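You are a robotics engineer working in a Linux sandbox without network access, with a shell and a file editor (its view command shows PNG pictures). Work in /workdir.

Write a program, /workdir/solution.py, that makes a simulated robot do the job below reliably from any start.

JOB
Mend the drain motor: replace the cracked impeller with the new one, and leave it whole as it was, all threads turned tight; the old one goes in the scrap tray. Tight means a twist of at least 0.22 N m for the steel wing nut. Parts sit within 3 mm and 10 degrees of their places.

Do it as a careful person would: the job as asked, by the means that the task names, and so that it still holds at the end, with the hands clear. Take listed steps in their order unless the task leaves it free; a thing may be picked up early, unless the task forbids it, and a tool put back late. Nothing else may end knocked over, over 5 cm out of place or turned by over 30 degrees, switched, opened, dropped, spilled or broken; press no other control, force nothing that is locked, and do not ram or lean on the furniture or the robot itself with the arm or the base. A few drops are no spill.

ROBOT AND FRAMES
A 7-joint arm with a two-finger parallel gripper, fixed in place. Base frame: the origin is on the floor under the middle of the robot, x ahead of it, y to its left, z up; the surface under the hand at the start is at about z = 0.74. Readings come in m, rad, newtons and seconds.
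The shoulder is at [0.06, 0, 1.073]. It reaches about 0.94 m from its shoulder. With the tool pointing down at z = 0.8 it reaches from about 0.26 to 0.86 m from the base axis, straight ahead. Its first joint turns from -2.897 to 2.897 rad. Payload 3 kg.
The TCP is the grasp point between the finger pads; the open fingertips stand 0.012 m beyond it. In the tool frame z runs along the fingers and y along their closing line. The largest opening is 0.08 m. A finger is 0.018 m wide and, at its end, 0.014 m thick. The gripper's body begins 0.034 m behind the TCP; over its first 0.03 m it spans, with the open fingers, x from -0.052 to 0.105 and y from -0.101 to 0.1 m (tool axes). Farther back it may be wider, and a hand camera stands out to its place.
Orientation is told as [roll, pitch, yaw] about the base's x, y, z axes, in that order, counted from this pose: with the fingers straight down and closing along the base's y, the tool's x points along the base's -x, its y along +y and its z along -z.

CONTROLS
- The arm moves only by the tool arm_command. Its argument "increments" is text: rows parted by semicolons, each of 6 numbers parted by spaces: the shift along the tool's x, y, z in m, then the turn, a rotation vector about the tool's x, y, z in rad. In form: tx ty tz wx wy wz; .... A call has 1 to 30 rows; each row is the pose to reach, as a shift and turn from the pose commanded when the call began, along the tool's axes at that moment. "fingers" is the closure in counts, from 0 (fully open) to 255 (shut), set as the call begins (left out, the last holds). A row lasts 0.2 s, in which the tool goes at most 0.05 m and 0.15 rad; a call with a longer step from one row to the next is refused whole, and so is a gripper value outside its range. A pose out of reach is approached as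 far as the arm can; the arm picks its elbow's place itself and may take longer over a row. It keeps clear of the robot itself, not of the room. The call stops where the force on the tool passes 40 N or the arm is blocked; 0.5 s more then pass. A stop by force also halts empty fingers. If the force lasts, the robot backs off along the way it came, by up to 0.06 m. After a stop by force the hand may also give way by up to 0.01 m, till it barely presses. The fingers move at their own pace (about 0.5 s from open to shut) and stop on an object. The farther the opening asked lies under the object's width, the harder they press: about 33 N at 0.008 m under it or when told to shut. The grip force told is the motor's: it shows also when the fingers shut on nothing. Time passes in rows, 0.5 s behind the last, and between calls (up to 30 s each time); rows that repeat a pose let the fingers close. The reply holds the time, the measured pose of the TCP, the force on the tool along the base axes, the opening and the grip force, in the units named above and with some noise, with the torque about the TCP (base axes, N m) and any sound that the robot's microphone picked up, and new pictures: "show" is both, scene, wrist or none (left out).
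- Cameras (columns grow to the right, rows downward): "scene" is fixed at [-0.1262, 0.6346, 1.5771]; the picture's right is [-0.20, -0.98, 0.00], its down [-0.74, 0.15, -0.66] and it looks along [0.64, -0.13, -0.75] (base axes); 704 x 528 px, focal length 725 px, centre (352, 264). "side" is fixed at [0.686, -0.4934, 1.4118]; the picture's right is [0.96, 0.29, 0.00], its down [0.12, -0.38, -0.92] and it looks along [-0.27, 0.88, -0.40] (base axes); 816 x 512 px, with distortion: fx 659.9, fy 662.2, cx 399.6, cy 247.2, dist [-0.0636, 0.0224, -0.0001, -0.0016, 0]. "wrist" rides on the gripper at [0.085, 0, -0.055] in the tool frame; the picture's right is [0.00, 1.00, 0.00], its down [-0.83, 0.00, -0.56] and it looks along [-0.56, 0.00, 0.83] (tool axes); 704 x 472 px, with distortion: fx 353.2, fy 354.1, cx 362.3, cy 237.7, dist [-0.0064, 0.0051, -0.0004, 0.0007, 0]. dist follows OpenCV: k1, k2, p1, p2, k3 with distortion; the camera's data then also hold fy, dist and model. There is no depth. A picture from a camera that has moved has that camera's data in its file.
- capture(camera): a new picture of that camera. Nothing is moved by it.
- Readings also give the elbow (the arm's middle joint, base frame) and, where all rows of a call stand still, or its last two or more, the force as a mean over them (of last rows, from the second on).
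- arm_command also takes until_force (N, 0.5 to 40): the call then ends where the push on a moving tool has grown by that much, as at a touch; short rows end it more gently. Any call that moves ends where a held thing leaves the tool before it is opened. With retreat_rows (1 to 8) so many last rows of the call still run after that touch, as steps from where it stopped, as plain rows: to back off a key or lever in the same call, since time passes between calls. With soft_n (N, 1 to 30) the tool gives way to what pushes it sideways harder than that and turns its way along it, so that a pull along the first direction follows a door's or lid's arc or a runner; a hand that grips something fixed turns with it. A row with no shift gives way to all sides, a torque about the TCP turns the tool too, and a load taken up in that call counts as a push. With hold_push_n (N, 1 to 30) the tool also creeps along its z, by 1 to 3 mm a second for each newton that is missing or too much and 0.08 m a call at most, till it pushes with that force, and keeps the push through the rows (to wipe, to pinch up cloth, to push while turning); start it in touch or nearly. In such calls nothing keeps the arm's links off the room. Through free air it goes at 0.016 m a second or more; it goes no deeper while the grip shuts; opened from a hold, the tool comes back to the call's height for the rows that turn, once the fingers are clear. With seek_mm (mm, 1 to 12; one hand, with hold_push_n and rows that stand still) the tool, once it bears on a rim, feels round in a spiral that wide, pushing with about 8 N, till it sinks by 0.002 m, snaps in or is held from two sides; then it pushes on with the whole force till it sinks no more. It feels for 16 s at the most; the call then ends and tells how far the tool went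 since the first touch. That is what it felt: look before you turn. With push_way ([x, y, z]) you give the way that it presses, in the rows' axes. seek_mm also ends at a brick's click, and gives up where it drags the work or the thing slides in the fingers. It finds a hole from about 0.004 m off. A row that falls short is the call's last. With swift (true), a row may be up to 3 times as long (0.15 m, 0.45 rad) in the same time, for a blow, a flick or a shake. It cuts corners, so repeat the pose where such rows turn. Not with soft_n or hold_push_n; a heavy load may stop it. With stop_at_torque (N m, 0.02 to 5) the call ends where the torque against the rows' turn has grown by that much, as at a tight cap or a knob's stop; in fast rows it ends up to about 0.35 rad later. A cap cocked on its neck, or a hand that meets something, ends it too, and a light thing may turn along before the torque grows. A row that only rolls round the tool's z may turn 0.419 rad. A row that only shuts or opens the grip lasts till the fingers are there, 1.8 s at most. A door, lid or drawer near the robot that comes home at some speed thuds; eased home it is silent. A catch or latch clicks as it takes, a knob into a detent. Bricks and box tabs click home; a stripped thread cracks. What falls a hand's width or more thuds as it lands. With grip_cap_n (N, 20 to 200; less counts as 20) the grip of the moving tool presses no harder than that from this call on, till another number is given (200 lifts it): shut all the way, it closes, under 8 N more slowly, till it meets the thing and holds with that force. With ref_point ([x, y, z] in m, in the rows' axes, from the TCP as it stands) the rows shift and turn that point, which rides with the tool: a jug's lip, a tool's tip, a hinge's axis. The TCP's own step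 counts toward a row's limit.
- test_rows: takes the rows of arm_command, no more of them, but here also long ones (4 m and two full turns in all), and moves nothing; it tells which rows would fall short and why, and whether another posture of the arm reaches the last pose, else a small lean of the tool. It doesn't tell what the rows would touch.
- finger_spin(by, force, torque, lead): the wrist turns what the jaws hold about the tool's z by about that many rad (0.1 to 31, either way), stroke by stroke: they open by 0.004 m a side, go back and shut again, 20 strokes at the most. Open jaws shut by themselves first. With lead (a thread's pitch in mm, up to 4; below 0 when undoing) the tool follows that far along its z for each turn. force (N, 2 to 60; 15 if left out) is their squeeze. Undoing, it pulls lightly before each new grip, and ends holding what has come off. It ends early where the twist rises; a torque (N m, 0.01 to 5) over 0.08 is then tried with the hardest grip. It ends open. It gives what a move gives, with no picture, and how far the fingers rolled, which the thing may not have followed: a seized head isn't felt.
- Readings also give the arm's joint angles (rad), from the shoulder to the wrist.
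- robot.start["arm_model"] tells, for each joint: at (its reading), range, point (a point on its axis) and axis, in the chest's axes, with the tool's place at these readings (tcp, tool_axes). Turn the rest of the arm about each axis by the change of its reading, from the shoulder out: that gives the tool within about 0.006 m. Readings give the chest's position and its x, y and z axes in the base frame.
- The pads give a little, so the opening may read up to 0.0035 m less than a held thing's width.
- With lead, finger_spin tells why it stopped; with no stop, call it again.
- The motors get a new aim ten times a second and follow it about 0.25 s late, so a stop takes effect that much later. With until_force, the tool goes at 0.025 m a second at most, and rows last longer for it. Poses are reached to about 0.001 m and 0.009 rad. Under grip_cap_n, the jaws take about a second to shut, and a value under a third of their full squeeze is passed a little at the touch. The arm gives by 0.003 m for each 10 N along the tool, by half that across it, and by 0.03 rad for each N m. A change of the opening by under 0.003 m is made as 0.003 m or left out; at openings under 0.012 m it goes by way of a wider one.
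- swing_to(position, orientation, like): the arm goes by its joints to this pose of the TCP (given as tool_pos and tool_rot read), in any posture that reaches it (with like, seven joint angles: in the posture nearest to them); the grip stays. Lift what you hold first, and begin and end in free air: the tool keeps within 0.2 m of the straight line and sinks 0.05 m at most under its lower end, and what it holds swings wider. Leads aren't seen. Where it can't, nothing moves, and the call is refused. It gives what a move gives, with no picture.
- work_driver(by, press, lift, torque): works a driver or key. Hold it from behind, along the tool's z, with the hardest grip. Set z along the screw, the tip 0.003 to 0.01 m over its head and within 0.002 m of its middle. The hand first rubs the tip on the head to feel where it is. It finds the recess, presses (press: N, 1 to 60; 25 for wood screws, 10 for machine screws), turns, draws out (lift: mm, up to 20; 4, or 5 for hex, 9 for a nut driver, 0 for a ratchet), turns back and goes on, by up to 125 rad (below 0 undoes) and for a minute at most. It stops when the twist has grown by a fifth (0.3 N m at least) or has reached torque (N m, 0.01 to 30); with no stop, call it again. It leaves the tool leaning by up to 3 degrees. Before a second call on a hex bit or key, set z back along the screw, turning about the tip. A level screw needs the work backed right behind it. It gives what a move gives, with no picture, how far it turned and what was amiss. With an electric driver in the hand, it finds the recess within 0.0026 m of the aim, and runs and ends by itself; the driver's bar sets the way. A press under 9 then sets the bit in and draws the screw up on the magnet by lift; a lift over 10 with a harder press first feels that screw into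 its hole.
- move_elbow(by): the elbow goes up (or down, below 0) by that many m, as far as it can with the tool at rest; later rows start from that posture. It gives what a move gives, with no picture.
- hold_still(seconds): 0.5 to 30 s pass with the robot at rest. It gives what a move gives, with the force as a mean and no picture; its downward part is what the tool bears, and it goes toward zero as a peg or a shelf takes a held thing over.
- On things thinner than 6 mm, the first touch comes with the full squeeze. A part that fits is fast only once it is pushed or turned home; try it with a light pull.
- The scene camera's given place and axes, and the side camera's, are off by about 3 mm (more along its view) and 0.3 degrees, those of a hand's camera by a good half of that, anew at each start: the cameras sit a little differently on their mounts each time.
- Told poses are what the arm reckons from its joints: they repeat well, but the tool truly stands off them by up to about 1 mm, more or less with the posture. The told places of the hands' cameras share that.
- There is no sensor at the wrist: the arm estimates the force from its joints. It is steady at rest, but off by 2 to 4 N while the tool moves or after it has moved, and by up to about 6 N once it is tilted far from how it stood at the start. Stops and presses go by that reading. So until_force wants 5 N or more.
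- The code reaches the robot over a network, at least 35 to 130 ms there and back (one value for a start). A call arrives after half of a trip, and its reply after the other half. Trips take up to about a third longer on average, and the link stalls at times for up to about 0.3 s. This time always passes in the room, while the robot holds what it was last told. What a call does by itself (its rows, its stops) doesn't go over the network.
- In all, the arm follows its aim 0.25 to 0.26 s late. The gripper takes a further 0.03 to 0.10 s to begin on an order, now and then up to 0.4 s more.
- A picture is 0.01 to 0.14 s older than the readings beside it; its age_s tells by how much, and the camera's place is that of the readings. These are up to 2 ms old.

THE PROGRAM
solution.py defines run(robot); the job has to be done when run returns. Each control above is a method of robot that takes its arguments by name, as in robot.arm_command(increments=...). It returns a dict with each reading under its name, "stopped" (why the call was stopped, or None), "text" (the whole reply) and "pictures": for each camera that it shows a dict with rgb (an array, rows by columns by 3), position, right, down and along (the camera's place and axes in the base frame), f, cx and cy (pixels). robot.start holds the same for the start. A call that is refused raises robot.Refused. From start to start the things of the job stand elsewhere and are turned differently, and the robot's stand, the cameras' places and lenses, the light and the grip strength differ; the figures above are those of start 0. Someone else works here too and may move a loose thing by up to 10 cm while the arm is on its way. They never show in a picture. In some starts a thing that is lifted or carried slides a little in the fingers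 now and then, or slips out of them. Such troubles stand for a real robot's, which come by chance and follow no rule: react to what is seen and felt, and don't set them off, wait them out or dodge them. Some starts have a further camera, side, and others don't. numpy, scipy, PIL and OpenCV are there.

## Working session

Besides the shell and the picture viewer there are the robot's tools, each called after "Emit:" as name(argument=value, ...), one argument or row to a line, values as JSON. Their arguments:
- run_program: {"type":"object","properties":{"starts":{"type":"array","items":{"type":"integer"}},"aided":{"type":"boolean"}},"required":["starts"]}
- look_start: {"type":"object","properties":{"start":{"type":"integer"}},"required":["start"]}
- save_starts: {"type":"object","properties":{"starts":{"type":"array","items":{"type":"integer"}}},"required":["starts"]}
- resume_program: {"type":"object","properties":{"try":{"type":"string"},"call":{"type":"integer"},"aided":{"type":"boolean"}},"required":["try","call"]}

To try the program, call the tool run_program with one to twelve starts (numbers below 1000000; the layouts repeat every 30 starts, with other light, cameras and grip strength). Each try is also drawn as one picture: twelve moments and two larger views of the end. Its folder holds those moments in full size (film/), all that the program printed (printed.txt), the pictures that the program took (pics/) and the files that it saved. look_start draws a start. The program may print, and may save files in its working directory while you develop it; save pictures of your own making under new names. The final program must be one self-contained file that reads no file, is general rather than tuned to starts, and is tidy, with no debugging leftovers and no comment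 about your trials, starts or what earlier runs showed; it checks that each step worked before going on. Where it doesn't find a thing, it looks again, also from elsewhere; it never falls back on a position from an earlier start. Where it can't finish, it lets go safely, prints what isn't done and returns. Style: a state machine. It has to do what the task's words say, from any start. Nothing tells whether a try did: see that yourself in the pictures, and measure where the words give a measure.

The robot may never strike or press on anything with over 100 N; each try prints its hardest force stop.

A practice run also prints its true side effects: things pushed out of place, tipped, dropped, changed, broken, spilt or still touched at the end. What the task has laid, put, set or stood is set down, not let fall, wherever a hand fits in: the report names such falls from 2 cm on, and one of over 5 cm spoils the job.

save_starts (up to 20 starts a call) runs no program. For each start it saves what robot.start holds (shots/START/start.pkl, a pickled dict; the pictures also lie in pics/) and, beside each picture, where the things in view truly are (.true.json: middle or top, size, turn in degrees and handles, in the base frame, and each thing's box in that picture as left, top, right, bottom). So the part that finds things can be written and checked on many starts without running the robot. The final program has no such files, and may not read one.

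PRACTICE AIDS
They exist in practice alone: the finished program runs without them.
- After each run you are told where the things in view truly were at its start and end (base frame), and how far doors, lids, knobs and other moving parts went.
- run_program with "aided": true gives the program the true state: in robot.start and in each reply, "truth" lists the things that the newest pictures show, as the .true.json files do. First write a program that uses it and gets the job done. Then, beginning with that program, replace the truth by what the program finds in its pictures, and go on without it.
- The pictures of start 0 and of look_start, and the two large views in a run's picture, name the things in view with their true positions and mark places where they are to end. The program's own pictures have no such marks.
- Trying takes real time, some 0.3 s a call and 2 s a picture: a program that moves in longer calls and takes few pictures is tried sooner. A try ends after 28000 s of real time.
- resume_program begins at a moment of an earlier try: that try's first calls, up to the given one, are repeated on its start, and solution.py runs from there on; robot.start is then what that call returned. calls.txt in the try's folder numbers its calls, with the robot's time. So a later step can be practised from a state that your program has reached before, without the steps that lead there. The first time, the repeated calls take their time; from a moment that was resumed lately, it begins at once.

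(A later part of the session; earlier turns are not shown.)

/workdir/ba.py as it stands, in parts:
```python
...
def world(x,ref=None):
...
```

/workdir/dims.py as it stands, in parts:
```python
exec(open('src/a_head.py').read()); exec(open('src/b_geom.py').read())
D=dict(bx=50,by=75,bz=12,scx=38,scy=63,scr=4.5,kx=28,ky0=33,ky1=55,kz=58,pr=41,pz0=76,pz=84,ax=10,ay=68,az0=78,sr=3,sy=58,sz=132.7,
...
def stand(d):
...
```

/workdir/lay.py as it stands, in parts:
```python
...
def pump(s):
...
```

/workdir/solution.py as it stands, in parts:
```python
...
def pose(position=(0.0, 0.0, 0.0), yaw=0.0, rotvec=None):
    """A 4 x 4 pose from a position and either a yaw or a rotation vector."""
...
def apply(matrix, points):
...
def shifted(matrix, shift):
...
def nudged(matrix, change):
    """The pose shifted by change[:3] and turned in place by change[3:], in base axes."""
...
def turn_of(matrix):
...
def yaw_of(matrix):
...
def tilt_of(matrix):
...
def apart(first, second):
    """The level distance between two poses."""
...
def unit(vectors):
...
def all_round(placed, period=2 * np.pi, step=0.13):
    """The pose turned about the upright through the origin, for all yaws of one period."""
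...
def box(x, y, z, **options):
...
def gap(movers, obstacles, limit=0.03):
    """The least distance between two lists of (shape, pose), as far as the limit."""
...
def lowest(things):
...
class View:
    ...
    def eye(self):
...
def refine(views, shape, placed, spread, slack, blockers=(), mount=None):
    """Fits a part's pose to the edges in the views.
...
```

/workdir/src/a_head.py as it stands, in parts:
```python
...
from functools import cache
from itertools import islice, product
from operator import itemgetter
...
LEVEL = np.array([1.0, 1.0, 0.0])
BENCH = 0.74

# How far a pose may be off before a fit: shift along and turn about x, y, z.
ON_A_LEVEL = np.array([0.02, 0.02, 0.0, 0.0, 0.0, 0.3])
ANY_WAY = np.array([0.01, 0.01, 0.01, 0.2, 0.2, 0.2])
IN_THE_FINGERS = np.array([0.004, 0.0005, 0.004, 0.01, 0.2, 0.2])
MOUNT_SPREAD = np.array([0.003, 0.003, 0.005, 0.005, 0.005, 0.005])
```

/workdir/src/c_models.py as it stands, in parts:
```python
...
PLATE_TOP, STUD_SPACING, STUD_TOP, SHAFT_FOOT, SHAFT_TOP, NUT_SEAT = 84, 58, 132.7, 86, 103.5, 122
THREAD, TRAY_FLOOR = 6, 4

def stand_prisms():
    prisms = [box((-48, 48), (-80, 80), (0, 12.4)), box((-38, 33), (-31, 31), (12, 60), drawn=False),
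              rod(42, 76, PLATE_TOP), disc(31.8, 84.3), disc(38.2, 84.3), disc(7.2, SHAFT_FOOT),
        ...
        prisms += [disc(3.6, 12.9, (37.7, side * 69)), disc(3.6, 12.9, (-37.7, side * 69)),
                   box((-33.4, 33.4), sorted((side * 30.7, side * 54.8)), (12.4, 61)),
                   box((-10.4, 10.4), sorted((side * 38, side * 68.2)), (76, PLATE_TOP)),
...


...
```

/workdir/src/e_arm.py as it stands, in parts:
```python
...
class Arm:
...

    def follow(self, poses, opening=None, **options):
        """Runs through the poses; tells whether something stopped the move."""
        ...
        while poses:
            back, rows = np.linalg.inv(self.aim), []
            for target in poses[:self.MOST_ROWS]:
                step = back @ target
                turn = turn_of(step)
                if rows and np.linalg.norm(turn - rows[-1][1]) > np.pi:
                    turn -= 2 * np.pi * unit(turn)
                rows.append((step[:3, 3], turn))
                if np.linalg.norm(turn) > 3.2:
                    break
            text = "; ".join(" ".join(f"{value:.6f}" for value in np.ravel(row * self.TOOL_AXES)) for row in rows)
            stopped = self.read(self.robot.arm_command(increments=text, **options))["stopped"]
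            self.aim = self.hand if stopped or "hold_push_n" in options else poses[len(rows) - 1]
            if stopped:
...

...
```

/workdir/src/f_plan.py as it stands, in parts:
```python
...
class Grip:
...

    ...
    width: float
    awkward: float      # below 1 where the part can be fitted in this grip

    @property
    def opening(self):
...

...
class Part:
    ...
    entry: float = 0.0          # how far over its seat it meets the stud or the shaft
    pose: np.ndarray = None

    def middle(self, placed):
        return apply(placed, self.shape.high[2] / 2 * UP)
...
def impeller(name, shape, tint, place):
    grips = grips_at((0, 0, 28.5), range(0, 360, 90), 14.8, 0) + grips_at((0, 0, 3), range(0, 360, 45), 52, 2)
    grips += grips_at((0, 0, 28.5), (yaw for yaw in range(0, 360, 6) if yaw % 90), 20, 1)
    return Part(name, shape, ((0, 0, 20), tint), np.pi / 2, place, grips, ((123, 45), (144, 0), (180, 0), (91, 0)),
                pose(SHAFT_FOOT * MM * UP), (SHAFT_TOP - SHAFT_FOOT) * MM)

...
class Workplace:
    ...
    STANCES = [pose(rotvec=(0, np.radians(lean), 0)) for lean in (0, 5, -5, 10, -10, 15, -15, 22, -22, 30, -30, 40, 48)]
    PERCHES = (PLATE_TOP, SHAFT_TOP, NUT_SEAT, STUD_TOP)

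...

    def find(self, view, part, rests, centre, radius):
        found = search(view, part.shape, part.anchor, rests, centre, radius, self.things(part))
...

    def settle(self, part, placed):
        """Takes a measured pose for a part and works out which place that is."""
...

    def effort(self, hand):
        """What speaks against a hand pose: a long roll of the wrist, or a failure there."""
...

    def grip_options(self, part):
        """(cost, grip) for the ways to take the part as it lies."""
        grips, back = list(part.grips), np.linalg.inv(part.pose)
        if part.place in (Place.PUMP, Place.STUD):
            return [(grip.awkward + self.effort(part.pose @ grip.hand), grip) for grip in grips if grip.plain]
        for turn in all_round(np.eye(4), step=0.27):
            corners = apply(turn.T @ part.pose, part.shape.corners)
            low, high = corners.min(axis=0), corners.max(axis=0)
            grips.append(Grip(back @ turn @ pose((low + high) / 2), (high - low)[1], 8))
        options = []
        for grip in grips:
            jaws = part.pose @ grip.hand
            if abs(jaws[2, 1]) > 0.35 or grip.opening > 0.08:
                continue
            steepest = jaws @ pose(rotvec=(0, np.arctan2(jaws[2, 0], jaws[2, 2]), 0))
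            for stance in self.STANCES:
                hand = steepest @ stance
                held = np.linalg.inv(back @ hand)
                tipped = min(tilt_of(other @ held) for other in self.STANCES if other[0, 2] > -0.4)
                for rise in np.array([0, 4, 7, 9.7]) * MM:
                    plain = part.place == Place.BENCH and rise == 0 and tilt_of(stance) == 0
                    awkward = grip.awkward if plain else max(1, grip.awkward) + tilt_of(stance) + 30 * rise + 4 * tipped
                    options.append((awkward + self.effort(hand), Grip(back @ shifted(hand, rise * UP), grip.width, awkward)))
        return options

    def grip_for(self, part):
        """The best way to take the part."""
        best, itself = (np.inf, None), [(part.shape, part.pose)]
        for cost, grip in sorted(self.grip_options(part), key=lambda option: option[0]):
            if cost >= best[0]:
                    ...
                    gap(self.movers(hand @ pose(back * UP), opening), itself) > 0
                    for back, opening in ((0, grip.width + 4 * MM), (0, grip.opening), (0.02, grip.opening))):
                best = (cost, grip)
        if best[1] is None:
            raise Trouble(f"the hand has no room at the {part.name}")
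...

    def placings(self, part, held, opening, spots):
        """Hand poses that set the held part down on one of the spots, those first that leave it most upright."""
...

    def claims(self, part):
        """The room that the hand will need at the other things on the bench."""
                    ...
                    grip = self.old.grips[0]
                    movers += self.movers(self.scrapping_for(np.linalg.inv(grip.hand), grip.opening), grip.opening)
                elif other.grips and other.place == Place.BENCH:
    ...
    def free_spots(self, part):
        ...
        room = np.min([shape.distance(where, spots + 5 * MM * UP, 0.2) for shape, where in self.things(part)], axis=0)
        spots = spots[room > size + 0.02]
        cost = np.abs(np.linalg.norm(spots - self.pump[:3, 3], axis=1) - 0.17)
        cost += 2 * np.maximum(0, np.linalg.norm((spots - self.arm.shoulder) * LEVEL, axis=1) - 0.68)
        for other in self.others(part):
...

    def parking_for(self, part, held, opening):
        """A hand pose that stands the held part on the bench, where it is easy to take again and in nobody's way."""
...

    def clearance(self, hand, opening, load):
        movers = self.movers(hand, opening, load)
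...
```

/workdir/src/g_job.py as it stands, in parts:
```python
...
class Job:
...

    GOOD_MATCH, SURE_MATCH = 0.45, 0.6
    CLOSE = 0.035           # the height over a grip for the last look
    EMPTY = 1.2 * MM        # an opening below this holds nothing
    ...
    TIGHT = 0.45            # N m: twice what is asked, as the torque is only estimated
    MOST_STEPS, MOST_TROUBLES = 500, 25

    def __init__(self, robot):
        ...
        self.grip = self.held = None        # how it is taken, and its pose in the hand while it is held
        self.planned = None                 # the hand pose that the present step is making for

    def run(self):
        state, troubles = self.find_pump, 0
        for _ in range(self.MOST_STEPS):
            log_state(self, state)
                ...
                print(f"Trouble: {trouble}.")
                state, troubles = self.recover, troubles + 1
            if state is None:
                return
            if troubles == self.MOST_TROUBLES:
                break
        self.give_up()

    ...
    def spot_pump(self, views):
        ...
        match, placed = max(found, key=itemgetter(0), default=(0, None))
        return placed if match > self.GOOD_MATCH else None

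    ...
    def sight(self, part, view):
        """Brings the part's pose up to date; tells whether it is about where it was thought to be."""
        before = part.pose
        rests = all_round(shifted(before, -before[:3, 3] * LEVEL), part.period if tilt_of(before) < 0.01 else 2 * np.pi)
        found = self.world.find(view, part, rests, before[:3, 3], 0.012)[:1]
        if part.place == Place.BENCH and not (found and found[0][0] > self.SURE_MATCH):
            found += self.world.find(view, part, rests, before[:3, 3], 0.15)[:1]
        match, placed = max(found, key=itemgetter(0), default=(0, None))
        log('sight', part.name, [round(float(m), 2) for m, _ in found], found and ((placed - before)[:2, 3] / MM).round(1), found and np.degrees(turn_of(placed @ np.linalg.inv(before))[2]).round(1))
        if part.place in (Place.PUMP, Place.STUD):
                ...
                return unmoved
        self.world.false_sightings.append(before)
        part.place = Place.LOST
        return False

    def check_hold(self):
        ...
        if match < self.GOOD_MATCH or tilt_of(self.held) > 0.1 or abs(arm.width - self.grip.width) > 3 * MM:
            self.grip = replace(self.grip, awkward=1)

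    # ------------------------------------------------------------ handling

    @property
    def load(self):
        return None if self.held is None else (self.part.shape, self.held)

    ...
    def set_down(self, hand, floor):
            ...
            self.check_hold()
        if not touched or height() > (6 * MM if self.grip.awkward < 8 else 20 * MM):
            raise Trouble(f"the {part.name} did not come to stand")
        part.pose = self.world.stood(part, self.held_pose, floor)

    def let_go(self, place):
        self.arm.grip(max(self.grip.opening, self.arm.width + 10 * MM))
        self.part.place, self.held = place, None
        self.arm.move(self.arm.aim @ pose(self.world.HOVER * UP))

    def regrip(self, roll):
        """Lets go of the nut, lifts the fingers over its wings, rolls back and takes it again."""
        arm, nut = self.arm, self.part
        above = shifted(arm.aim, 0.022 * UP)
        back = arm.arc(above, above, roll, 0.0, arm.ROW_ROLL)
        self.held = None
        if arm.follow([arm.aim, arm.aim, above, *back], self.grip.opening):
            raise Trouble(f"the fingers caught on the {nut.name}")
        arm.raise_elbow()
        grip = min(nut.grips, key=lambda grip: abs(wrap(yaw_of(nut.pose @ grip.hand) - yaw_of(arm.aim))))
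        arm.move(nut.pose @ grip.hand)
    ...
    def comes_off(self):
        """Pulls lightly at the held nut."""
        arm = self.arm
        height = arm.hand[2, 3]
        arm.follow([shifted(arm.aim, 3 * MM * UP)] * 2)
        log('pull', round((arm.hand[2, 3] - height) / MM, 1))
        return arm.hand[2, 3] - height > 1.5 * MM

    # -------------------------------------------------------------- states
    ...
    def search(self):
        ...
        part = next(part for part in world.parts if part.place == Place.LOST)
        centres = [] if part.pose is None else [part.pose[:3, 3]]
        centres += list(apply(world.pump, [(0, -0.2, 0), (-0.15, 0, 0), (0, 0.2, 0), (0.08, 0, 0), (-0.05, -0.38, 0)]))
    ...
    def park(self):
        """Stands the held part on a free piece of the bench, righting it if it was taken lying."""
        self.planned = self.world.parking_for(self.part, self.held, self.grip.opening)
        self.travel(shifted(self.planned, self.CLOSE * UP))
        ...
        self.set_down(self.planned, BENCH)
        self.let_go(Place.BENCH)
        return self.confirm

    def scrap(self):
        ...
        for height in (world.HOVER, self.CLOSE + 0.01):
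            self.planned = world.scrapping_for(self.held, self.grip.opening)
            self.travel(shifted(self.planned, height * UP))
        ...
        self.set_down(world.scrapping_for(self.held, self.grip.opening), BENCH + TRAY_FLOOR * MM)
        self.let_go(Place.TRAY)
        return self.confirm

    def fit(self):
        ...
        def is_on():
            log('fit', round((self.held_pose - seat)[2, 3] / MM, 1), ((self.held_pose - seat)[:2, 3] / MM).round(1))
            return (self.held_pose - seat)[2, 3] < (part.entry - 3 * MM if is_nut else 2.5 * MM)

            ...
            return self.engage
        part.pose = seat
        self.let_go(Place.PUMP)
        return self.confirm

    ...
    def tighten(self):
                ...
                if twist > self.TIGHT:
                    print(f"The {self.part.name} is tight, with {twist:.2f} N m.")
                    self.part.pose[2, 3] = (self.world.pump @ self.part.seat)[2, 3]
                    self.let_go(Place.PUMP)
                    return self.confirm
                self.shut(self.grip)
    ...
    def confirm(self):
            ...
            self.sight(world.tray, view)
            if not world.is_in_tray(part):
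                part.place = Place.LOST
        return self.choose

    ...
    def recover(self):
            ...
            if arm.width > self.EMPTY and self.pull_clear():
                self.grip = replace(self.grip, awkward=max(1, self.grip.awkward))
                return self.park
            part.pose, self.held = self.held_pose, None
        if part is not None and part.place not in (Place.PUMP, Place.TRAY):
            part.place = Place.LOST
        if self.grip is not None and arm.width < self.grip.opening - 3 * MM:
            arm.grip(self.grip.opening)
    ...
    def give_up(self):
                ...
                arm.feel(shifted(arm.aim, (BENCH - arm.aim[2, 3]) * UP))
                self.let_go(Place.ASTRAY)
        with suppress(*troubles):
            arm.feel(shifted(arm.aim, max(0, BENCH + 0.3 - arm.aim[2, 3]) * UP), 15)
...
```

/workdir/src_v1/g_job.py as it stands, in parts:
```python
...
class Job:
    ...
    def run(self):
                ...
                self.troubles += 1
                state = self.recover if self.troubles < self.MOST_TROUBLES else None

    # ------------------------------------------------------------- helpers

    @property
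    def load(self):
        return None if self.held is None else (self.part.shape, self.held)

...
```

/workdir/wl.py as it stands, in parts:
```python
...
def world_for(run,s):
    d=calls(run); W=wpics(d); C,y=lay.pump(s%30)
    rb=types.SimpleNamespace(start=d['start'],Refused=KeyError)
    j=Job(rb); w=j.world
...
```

```bash
cd /workdir && cp -r src src_v2 && python3 - <<'E'
import re
def sub(f,a,b,n=1):
    s=open('src/'+f).read(); assert s.count(a)>=1,(f,a); 
    if n==1: assert s.count(a)==1,(f,a,s.count(a))
    open('src/'+f,'w').write(s.replace(a,b))
# arm
sub('e_arm.py','''    def follow(self, poses, opening=None, **options):''','''    def rows(self, poses):
        """The poses as shifts and turns from the pose last commanded, in the tool's axes."""
        back, rows = np.linalg.inv(self.aim), []
        for target in poses[:self.MOST_ROWS]:
            step = back @ target
            turn = turn_of(step) * self.TOOL_AXES
            if rows and np.linalg.norm(turn - rows[-1][3:]) > np.pi:
                turn -= 2 * np.pi * unit(turn)
            rows.append(np.r_[step[:3, 3] * self.TOOL_AXES, turn])
        return rows

    @staticmethod
    def written(rows):
        return "; ".join(" ".join(f"{value:.6f}" for value in row) for row in rows)

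    def can_follow(self, *targets):
        """Asks the robot whether its joints allow straight moves by way of the targets."""
        poses = [hand for leg in zip((self.aim, *targets), targets) for hand in self.line(*leg, shift=0.1, turn=0.4)]
        return "would fall short" not in self.robot.test_rows(increments=self.written(self.rows(poses)))["text"]

    def follow(self, poses, opening=None, **options):''')
sub('e_arm.py','''            back, rows = np.linalg.inv(self.aim), []
            for target in poses[:self.MOST_ROWS]:
                step = back @ target
                turn = turn_of(step)
                if rows and np.linalg.norm(turn - rows[-1][1]) > np.pi:
                    turn -= 2 * np.pi * unit(turn)
                rows.append((step[:3, 3], turn))
                if np.linalg.norm(turn) > 3.2:
                    break
            text = "; ".join(" ".join(f"{value:.6f}" for value in np.ravel(row * self.TOOL_AXES)) for row in rows)
            stopped = self.read(self.robot.arm_command(increments=text, **options))["stopped"]
''','''            rows = list(takewhile(lambda row: np.linalg.norm(row[3:]) < 3.6, self.rows(poses)))
            stopped = self.read(self.robot.arm_command(increments=self.written(rows), **options))["stopped"]
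''')
sub('a_head.py','from itertools import islice, product','from itertools import islice, product, takewhile')
sub('a_head.py','IN_THE_FINGERS = np.array([0.004, 0.0005, 0.004, 0.01, 0.2, 0.2])','IN_THE_FINGERS = np.array([0.004, 0.0005, 0.004, 0.01, 0.1, 0.2])')
# plan
sub('f_plan.py','''    awkward: float      # below 1 where the part can be fitted in this grip
''','''    awkward: float      # below 1 where the part can be fitted in this grip
    rights: bool = True     # whether the part is turned upright when it is set down
''')
sub('f_plan.py','''    pose: np.ndarray = None

''','''    pose: np.ndarray = None     # where it is, or was taken from
    near: np.ndarray = None     # where it was when it got lost

    def lose(self, near):
        self.place, self.near = Place.LOST, near[:3, 3]

''')
sub('f_plan.py','''    grips = grips_at((0, 0, 28.5), range(0, 360, 90), 14.8, 0) + grips_at((0, 0, 3), range(0, 360, 45), 52, 2)
    grips += grips_at((0, 0, 28.5), (yaw for yaw in range(0, 360, 6) if yaw % 90), 20, 1)
''','''    grips = grips_at((0, 0, 28.5), range(0, 360, 90), 14.8, 0)
    grips += grips_at((0, 0, 28.5), (yaw for yaw in range(0, 360, 6) if yaw % 90), 20, 1)
    grips += grips_at((0, 0, 7), range(0, 360, 90), 52, 2) + grips_at((0, 0, 1), range(45, 360, 90), 52, 2)
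''')
sub('f_plan.py','PERCHES = (PLATE_TOP, SHAFT_TOP, NUT_SEAT, STUD_TOP)','PERCHES = (BASE_TOP, CRADLE_TOP, PLATE_TOP, SHAFT_TOP, NUT_SEAT, STUD_TOP)')
sub('c_models.py','THREAD, TRAY_FLOOR = 6, 4','BASE_TOP, CRADLE_TOP, THREAD, TRAY_FLOOR = 12.4, 61, 6, 4')
sub('c_models.py','box((-48, 48), (-80, 80), (0, 12.4))','box((-48, 48), (-80, 80), (0, BASE_TOP))')
sub('c_models.py','(12.4, 61))','(BASE_TOP, CRADLE_TOP))')
s=open('src/f_plan.py').read()
a=s.index('    def find(self, view, part'); b=s.index('    def settle(')
s=s[:a]+'''    def is_borne(self, part, placed):
        """Tells whether the part rests on the bench or on another thing at this pose."""
        itself = [(part.shape, placed)]
        height = lowest(itself) - BENCH
        return height > -5 * MM and (height < 6 * MM or gap(itself, self.things(part)) < 5 * MM)

    def find(self, view, part, rests, centre, radius):
        found = search(view, part.shape, part.anchor, rests, centre, radius, self.things(part))
        return [pair for pair in found if self.is_vacant(part, pair[1])]

    def guesses(self, part, views, centre, radius):
        """Lists of the poses that a lost part may have, the quickest to check first."""
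        if part.pose is not None:
            yield [part.pose] if part.seat is None else [part.pose, self.pump @ part.seat]
        yield [placed for view in views for _, placed in self.find(view, part, part.rests(BENCH), centre, radius)[:3]]
        if part.grips and np.linalg.norm((centre - self.pump[:3, 3]) * LEVEL) < radius:
            for height in self.PERCHES:
                rests = part.rests(BENCH + height * MM)
                yield [placed for view in views for _, placed in self.find(view, part, rests, self.pump[:3, 3], 0.08)[:2]]

    def locate(self, part, views, centre, radius):
        """The likeliest pose of a part that may lie anyhow, and how well two of the views bear it out."""
        best, things = (0.0, None), self.things(part)
        for guesses in self.guesses(part, views, centre, radius):
            for placed in guesses:
                for slack in (6 * MM, 2 * MM):
                    placed = refine(views, part.shape, placed, ANY_WAY, slack, things)[0]
                match = np.mean(sorted(view.match(part.shape, placed, things) for view in views)[-2:])
                log('  cand', round(float(match), 2), part.middle(placed).round(3), np.degrees(tilt_of(placed)).round(), self.is_borne(part, placed))
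                match -= 0.05 * sum(apart(placed, other) < 0.01 for other in self.false_sightings)
                if match > best[0] and self.is_vacant(part, placed) and self.is_borne(part, placed):
                    best = (match, placed)
            if best[0] > SURE_MATCH + (0 if part in self.nuts else 0.08):
                break
        return best

'''+s[b:]
a=s.index('    def grip_options('); b=s.index('    def grip_for(')
s=s[:a]+'''    def grip_options(self, part):
        """(cost, grip) for the ways to take the part as it lies."""
        grips, back = list(part.grips), np.linalg.inv(part.pose)
        if part.place in (Place.PUMP, Place.STUD):
            return [(grip.awkward + self.effort(part.pose @ grip.hand), grip) for grip in grips if grip.plain]
        for turn in all_round(np.eye(4), step=0.27):
            corners = apply(turn.T @ part.pose, part.shape.corners)
            low, high = corners.min(axis=0), corners.max(axis=0)
            grips.append(Grip(back @ turn @ pose((low + high) / 2), (high - low)[1], 9, rights=False))
        options = []
        for grip in grips:
            jaws = part.pose @ grip.hand
            if abs(jaws[2, 1]) > 0.35 or grip.opening > 0.08:
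                continue
            steepest = jaws @ pose(rotvec=(0, np.arctan2(jaws[2, 0], jaws[2, 2]), 0))
            rights = grip.rights and part is not self.old
            for stance in self.STANCES:
                hand = steepest @ stance
                held = np.linalg.inv(back @ hand)
                tipped = min(tilt_of(other @ held) for other in self.STANCES if other[0, 2] > -0.4) if rights else 0
                sunk = max(0, BENCH + 2 * MM - lowest(fingers_at(hand, grip.opening)))
                for rise in np.arange(sunk, 11 * MM, 4 * MM):
                    plain = part.place == Place.BENCH and rise == 0 and tilt_of(stance) == 0
                    awkward = grip.awkward if plain else max(1, grip.awkward) + tilt_of(stance) + 30 * rise + 3 * tipped
                    options.append((awkward + self.effort(hand),
                                    Grip(back @ shifted(hand, rise * UP), grip.width, awkward, rights)))
        return options

'''+s[b:]
s=s.replace('''                    for back, opening in ((0, grip.width + 4 * MM), (0, grip.opening), (0.02, grip.opening))):
''','''                    for back, opening in ((0, grip.width + 4 * MM), (0, grip.opening), (0.02, grip.opening))
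            ) and self.is_attainable(hand):
''')
s=s.replace('''    def effort(self, hand):''','''    def is_attainable(self, hand):
        """Tells whether the arm's joints allow this pose, if the hand is tilted in it."""
        return tilt_of(hand) < 0.1 or self.arm.can_follow(shifted(hand, self.HOVER * UP), hand, hand @ pose(self.HOVER * UP))

    def effort(self, hand):''')
a=s.index('    def placings('); b=s.index('    def claims(')
s=s[:a]+'''    def placings(self, part, held, grip, spots):
        """Hand poses that set the held part down on one of the spots, those first that leave it the right way up."""
        top = UP if grip.rights else part.pose[2, :3]
        for stance in sorted(self.STANCES, key=lambda stance: np.arccos(np.clip((stance @ held)[2, :3] @ top, -1, 1))
                             + 0.5 * tilt_of(stance)):
            bottom = min(lowest([(part.shape, stance @ held)]), lowest(fingers_at(stance, grip.opening)) - 2 * MM)
            centred = shifted(stance, -part.middle(stance @ held) * LEVEL - bottom * UP)
            for spot in spots:
                yield from self.roomy([shifted(hand, spot) for hand in all_round(centred, step=0.27)], grip.opening, part)

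    def scrapping_for(self, held, grip):
        """A hand pose that sets the held cracked impeller down in the tray."""
        spots = apply(self.tray.pose, np.array([(0, 0, TRAY_FLOOR), (15, 0, TRAY_FLOOR), (-15, 0, TRAY_FLOOR)]) * MM)
        for hand in filter(self.is_attainable, self.placings(self.old, held, grip, spots)):
            return hand
        raise Trouble("the hand has no room at the scrap tray")

'''+s[b:]
s=s.replace('self.scrapping_for(np.linalg.inv(grip.hand), grip.opening)','self.scrapping_for(np.linalg.inv(grip.hand), grip)')
s=s.replace('''        spots = spots[room > size + 0.02]
        cost = np.abs(np.linalg.norm(spots - self.pump[:3, 3], axis=1) - 0.17)
''','''        spots, room = spots[room > size + 0.02], room[room > size + 0.02]
        cost = np.abs(np.linalg.norm(spots - self.pump[:3, 3], axis=1) - 0.17)
        if tilt_of(part.pose) > 0.3:
            cost += 5 * np.maximum(0, 0.12 - room)
''')
a=s.index('    def parking_for('); b=s.index('    def clearance(')
s=s[:a]+'''    def parking_for(self, part, held, grip):
        """A hand pose that stands the held part on the bench, where it is easy to take again and in nobody's way."""
        spots, claims = list(islice(self.free_spots(part), 60)), self.claims(part)
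        handy = [other for other in part.grips if other.awkward < 0.2]
        for wanted in (3 * self.MARGIN, self.MARGIN):
            for hand in islice(self.placings(part, held, grip, spots), 400):
                stood = self.stood(part, hand @ held, BENCH)
                if gap([(part.shape, stood)], claims) > wanted - self.MARGIN and any(
                        self.room(stood @ other.hand, other.opening, part) > wanted for other in handy
                ) and self.is_attainable(hand):
                    return hand
        raise Trouble(f"there is no free place for the {part.name}")

    @staticmethod
    def stood(part, placed, floor):
        """The pose that a part takes when it is let go and comes to stand."""
        return pose(part.middle(placed) * LEVEL + floor * UP, yaw_of(placed))

'''+s[b:]
open('src/f_plan.py','w').write(s)
sub('a_head.py','BENCH = 0.74\n','BENCH = 0.74\nGOOD_MATCH, SURE_MATCH = 0.45, 0.6\n')
# job
g='g_job.py'
sub(g,'    GOOD_MATCH, SURE_MATCH = 0.45, 0.6\n','')
sub(g,'self.GOOD_MATCH','GOOD_MATCH',0); sub(g,'self.SURE_MATCH','SURE_MATCH',0)
sub(g,'    MOST_STEPS, MOST_TROUBLES = 500, 25\n','    MOST_STEPS, MOST_SETBACKS = 500, 40\n')
sub(g,'''        self.planned = None                 # the hand pose that the present step is making for

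    def run(self):
        state, troubles = self.find_pump, 0
''','''        self.planned = None                 # the hand pose that the present step is making for

    def run(self):
        state, setbacks = self.find_pump, 0
''')
sub(g,'''                state, troubles = self.recover, troubles + 1
            if state is None:
                return
            if troubles == self.MOST_TROUBLES:
                break
''','''                state = self.recover
            if state is None:
                return
            setbacks += state in (self.recover, self.search)
            if setbacks > self.MOST_SETBACKS:
                break
''')
sub(g,'''        before = part.pose
        rests = all_round(shifted(before, -before[:3, 3] * LEVEL), part.period if tilt_of(before) < 0.01 else 2 * np.pi)
        found = self.world.find(view, part, rests, before[:3, 3], 0.012)[:1]
        if part.place == Place.BENCH and not (found and found[0][0] > SURE_MATCH):
            found += self.world.find(view, part, rests, before[:3, 3], 0.15)[:1]
        match, placed = max(found, key=itemgetter(0), default=(0, None))
''','''        world, before = self.world, part.pose
        rests = all_round(shifted(before, -before[:3, 3] * LEVEL), part.period if tilt_of(before) < 0.01 else 2 * np.pi)
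        found = best_fits(view, part.shape, [before], ON_A_LEVEL, 2 * MM, world.things(part))
        found += world.find(view, part, rests, before[:3, 3], 0.012)[:1]
        if part.place == Place.BENCH and all(match < SURE_MATCH for match, _ in found):
            found += world.find(view, part, rests, before[:3, 3], 0.15)[:1]
        match, placed = max(found, key=itemgetter(0))
''')
sub(g,'''        self.world.false_sightings.append(before)
        part.place = Place.LOST
''','''        world.false_sightings.append(before)
        part.lose(before)
''')
sub(g,'''        if match > GOOD_MATCH:
            self.held = nudged(self.held, change * (np.abs(change) > self.HOLD_NOISE))
        if match < GOOD_MATCH or tilt_of(self.held) > 0.1 or abs(arm.width - self.grip.width) > 3 * MM:
            self.grip = replace(self.grip, awkward=1)
''','''        if match > 0.5:
            self.held = nudged(self.held, change * (np.abs(change) > self.HOLD_NOISE))
        if match <= 0.5 or tilt_of(self.held) > 0.1 or abs(arm.width - self.grip.width) > 3 * MM:
            self.grip = replace(self.grip, awkward=1)
''')
sub(g,'''        if not touched or height() > (6 * MM if self.grip.awkward < 8 else 20 * MM):
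            raise Trouble(f"the {part.name} did not come to stand")
        part.pose = self.world.stood(part, self.held_pose, floor)

    def let_go(self, place):
        self.arm.grip(max(self.grip.opening, self.arm.width + 10 * MM))
        self.part.place, self.held = place, None
''','''        if not touched or height() > (6 * MM if self.grip.plain else 18 * MM):
            raise Trouble(f"the {part.name} did not come to stand")
        self.world.settle(part, self.world.stood(part, self.held_pose, floor) if self.grip.rights else self.held_pose)
        self.let_go()

    def let_go(self):
        self.arm.grip(max(self.grip.opening, self.arm.width + 10 * MM))
        self.held = None
''')
sub(g,'''        centres = [] if part.pose is None else [part.pose[:3, 3]]''','''        centres = [] if part.near is None else [part.near]''')
sub(g,'self.world.parking_for(self.part, self.held, self.grip.opening)','self.world.parking_for(self.part, self.held, self.grip)')
sub(g,'        self.let_go(Place.BENCH)\n','')
sub(g,'        self.let_go(Place.TRAY)\n','')
sub(g,'scrapping_for(self.held, self.grip.opening)','scrapping_for(self.held, self.grip)',0)
sub(g,'(part.entry - 3 * MM if is_nut else 2.5 * MM)','(part.entry - 2.5 * MM if is_nut else 5.5 * MM)')
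sub(g,'''        part.pose = seat
        self.let_go(Place.PUMP)
''','''        part.pose, part.place = seat, Place.PUMP
        self.let_go()
''')
sub(g,'''        arm = self.arm
        for _ in range(20):
            self.turn_nut(-min(0.15, self.wind_back()))
            loaded = arm.twist()
            log('twist', round(loaded, 2))
''','''        arm, nut = self.arm, self.part
        for step in range(20):
            self.turn_nut(-min(0.15, self.wind_back()))
            loaded = arm.twist()
            log('twist', round(loaded, 2))
            if step > 1 and loaded < self.TIGHT / 2 and arm.width < self.grip.width:
                break
''')
sub(g,'''                    print(f"The {self.part.name} is tight, with {twist:.2f} N m.")
                    self.part.pose[2, 3] = (self.world.pump @ self.part.seat)[2, 3]
                    self.let_go(Place.PUMP)
''','''                    print(f"The {nut.name} is tight, with {twist:.2f} N m.")
                    nut.pose[2, 3], nut.place = (self.world.pump @ nut.seat)[2, 3], Place.PUMP
                    self.let_go()
''')
sub(g,'''            if not world.is_in_tray(part):
                part.place = Place.LOST
''','''            if not world.is_in_tray(part):
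                part.lose(part.pose)
''')
sub(g,'''                self.grip = replace(self.grip, awkward=max(1, self.grip.awkward))
                return self.park
            part.pose, self.held = self.held_pose, None
        if part is not None and part.place not in (Place.PUMP, Place.TRAY):
            part.place = Place.LOST
''','''                self.grip = replace(self.grip, awkward=1)
                return self.park
            part.lose(self.held_pose)
            self.held = None
        elif part is not None and part.place not in (Place.PUMP, Place.TRAY, Place.LOST):
            part.lose(part.pose)
''')
sub(g,'''                self.let_go(Place.ASTRAY)
''','''                self.part.place = Place.ASTRAY
                self.let_go()
''')
E
cat >> src/z_dev.py <<'E'
E
cat > src/y_drop.py <<'E'
DROP_SEED, DROP_P, DROP_MAX = 1, {'left': 0.2, 'righ': 0.2, 'cove': 0.5, 'crac': 0.5, 'new ': 0.55}, 4
def _inject():
    S = dict(job=None, rng=None, left=None, n=0, on=False)
    init, follow, lift = Job.__init__, Arm.follow, Job.lift
    def init2(self, robot):
        init(self, robot); S['job'] = self
        S['rng'] = np.random.default_rng([DROP_SEED, int(np.asarray(robot.start['pictures']['scene']['rgb'], np.int64).sum())])
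    def lift(self, lift=lift):
        S['left'] = None
        if S['n'] < DROP_MAX and self.grip.plain and S['rng'].random() < DROP_P[self.part.name[:4]]:
            S['left'] = S['rng'].uniform(0.01, 0.27); S['part'] = self.part
        return lift(self)
    def follow2(self, poses, opening=None, **o):
        job = S['job']
        if S['left'] is not None and job.held is not None and job.part is S['part'] and job.part.place in (Place.HAND, Place.STUD) and 'stop_at_torque' not in o and 'seek_mm' not in o:
            prev = self.aim
            for i, p in enumerate(poses):
                S['left'] -= np.linalg.norm((p - prev)[:3, 3]); prev = p
                if S['left'] < 0:
                    S['left'] = None; S['n'] += 1
                    if i and follow(self, poses[:i], opening, **o): return True
                    log('INJECT drop', job.part.name, apply(np.linalg.inv(job.world.pump), job.held_pose[:3, 3]).round(3))
                    follow(self, [p] * 3, self.width + 4 * MM)
                    follow(self, [self.aim] * 4, 0.0)
                    self.reply['stopped'] = 'injected'
                    return True
        elif job is not None and job.held is None: S['left'] = None
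        return follow(self, poses, opening, **o)
    Job.__init__, Job.lift, Arm.follow = init2, lift, follow2
_inject()
E
cat > mk.sh <<'E'
cd /workdir; if [ "$1" = drop ]; then cat src/{a_head,b_geom,c_models,d_view,e_arm,f_plan,g_job,y_drop,z_dev}.py > solution.py; else cat src/{a_head,b_geom,c_models,d_view,e_arm,f_plan,g_job,z_dev}.py > solution.py; fi; python3 -m py_compile solution.py
E
bash mk.sh drop; cat t16.py; python3 -m pyflakes solution.py 2>&1 | head
```

```text
from wl import *
for s in (0,8):
    d,j,w=world_for('016_start%d'%s,s); t=time.time(); j.map_bench(); print('t',time.time()-t)
    for p in (*w.nuts,w.cover,w.old,w.new):
        t=time.time(); g=w.grip_for(p); h=p.pose@g.hand; j.arm.aim=h; held=np.linalg.inv(g.hand); p.place=Place.HAND
        if p is w.old: k=w.scrapping_for(held,g.opening); p.place=Place.TRAY
        else: k=w.parking_for(p,held,g.opening); p.place=Place.BENCH
        j.arm.aim=shifted(h,0.06*UP); r=w.route(shifted(k,0.035*UP),g.width,(p.shape,held))
        p.pose=w.stood(p,k@held,BENCH); print('   ->',(np.linalg.inv(w.pump)@p.pose)[:2,3],round(tilt_of(k@held),2),len(r),'t %.1f'%(time.time()-t))
    for p in (w.nuts[0],w.new,w.cover):
        base=p.pose.copy(); R=[r for r in p.rests(BENCH) if tilt_of(r)>0.1]
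        for r in R[::11][:8]:
            p.pose=shifted(r,base[:3,3]*LEVEL); p.place=Place.ASTRAY; t=time.time()
            try:
                g=w.grip_for(p); held=np.linalg.inv(g.hand); p.place=Place.HAND; k=w.parking_for(p,held,g.opening)
                print('      tilt',round(np.degrees(tilt_of(r))),'->',round(np.degrees(tilt_of(k@held))),'hand',round(np.degrees(tilt_of(k))),'t %.1f'%(time.time()-t))
            except Trouble as e: print('      tilt',round(np.degrees(tilt_of(r))),e,'t %.1f'%(time.time()-t))
        p.pose=base; p.place=Place.BENCH
    break
python3.13: No module named pyflakes
```

```bash
cd /workdir && sed -i 's/Refused=KeyError)/Refused=KeyError,test_rows=lambda increments:dict(text="ok"))/' wl.py && sed -i 's/held,g.opening)/held,g)/g; s/R\[::11\]\[:8\]/R[::17][:6]/' t16.py && time python3 t16.py 2>&1 | grep -v '^grip new imp.*\bawk 1' | cut -c1-120 | tail -70
```

```text
grip left wing nut room 20.6 awk 5.42 w 38 [-22.  -5.]
grip right wing nut room 21.0 awk 0 w 14 [105.  -0.]
grip cover room 30.0 awk 0.0 w 27 [-15.  -0.]
grip new impeller room 30.0 awk 0 w 15 [-48.  -0.]
      tilt 120 -> 67 hand 48 t 0.9
grip left wing nut room 16.5 awk 6.79 w 38 [-11.   5.]
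grip right wing nut room 21.0 awk 0 w 14 [105.  -0.]
grip cover room 30.0 awk 0.0 w 27 [-15.  -0.]
grip new impeller room 30.0 awk 0 w 15 [-48.  -0.]
      tilt 120 -> 93 hand 22 t 1.2
grip new impeller room 30.0 awk 4.91 w 20 [136.  48.]
grip left wing nut room 28.0 awk 0 w 14 [135.  -0.]
grip right wing nut room 22.2 awk 0 w 14 [105.  -0.]
grip cover room 30.0 awk 0.0 w 27 [-15.  -0.]
      tilt 123 -> 45 hand 30 t 0.7
grip new impeller room 8.9 awk 5.93 w 52 [146.   0.]
grip left wing nut room 28.0 awk 0 w 14 [135.  -0.]
grip right wing nut room 22.2 awk 0 w 14 [105.  -0.]
grip cover room 30.0 awk 0.0 w 27 [-15.  -0.]
      tilt 123 -> 75 hand 48 t 1.3
grip new impeller room 14.2 awk 5.98 w 52 [-22. -30.]
grip left wing nut room 28.0 awk 0 w 14 [135.  -0.]
grip right wing nut room 22.2 awk 0 w 14 [105.  -0.]
grip cover room 30.0 awk 0.0 w 27 [-15.  -0.]
      tilt 144 -> 66 hand 48 t 0.5
grip new impeller room 16.4 awk 6.5 w 52 [169. -15.]
grip left wing nut room 28.0 awk 0 w 14 [135.  -0.]
grip right wing nut room 22.2 awk 0 w 14 [105.  -0.]
grip cover room 30.0 awk 0.0 w 27 [-15.  -0.]
      tilt 144 -> 81 hand 48 t 0.7
grip new impeller room 24.3 awk 7.86 w 52 [-45. -30.]
grip left wing nut room 28.0 awk 0 w 14 [135.  -0.]
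grip right wing nut room 22.2 awk 0 w 14 [105.  -0.]
grip cover room 30.0 awk 0.0 w 27 [-15.  -0.]
      tilt 180 -> 102 hand 48 t 0.7
grip new impeller room 22.8 awk 7.86 w 52 [-34. -30.]
grip left wing nut room 28.0 awk 0 w 14 [135.  -0.]
grip right wing nut room 22.2 awk 0 w 14 [105.  -0.]
grip cover room 30.0 awk 0.0 w 27 [-15.  -0.]
      tilt 180 -> 102 hand 48 t 0.8
grip cover room 30.0 awk 7.86 w 20 [ 45. -30.]
grip left wing nut room 28.0 awk 0 w 14 [135.  -0.]
grip right wing nut room 21.0 awk 0 w 14 [105.  -0.]
grip new impeller room 30.0 awk 0 w 15 [-48.  -0.]
      tilt 180 -> 102 hand 48 t 3.5
grip cover room 30.0 awk 7.86 w 22 [146. -30.]
grip left wing nut room 28.0 awk 0 w 14 [135.  -0.]
grip right wing nut room 21.0 awk 0 w 14 [105.  -0.]
grip new impeller room 30.0 awk 0 w 15 [-48.  -0.]
      tilt 180 -> 102 hand 48 t 3.2
grip cover room 30.0 awk 4.82 w 27 [158.  48.]
grip left wing nut room 28.0 awk 0 w 14 [135.  -0.]
grip right wing nut room 21.0 awk 0 w 14 [105.  -0.]
grip new impeller room 30.0 awk 0 w 15 [-48.  -0.]
      tilt 127 -> 49 hand 30 t 1.6
grip cover room 30.0 awk 5.09 w 22 [169. -30.]
grip left wing nut room 28.0 awk 0 w 14 [135.  -0.]
grip right wing nut room 21.0 awk 0 w 14 [105.  -0.]
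grip new impeller room 30.0 awk 0 w 15 [-48.  -0.]
      tilt 127 -> 49 hand 48 t 1.7
grip cover room 30.0 awk 2.15 w 27 [  9. -29.]
grip left wing nut room 28.0 awk 0 w 14 [135.  -0.]
grip right wing nut room 21.0 awk 0 w 14 [105.  -0.]
grip new impeller room 30.0 awk 0 w 15 [-48.  -0.]
      tilt 90 -> 12 hand 48 t 1.3
grip cover room 12.3 awk 2.88 w 27 [27. 46.]
grip left wing nut room 28.0 awk 0 w 14 [135.  -0.]
grip right wing nut room 21.0 awk 0 w 14 [105.  -0.]
grip new impeller room 30.0 awk 0 w 15 [-48.  -0.]
      tilt 90 -> 12 hand 30 t 1.4
real	1m5.517s
user	1m6.040s
sys	0m0.201s
```

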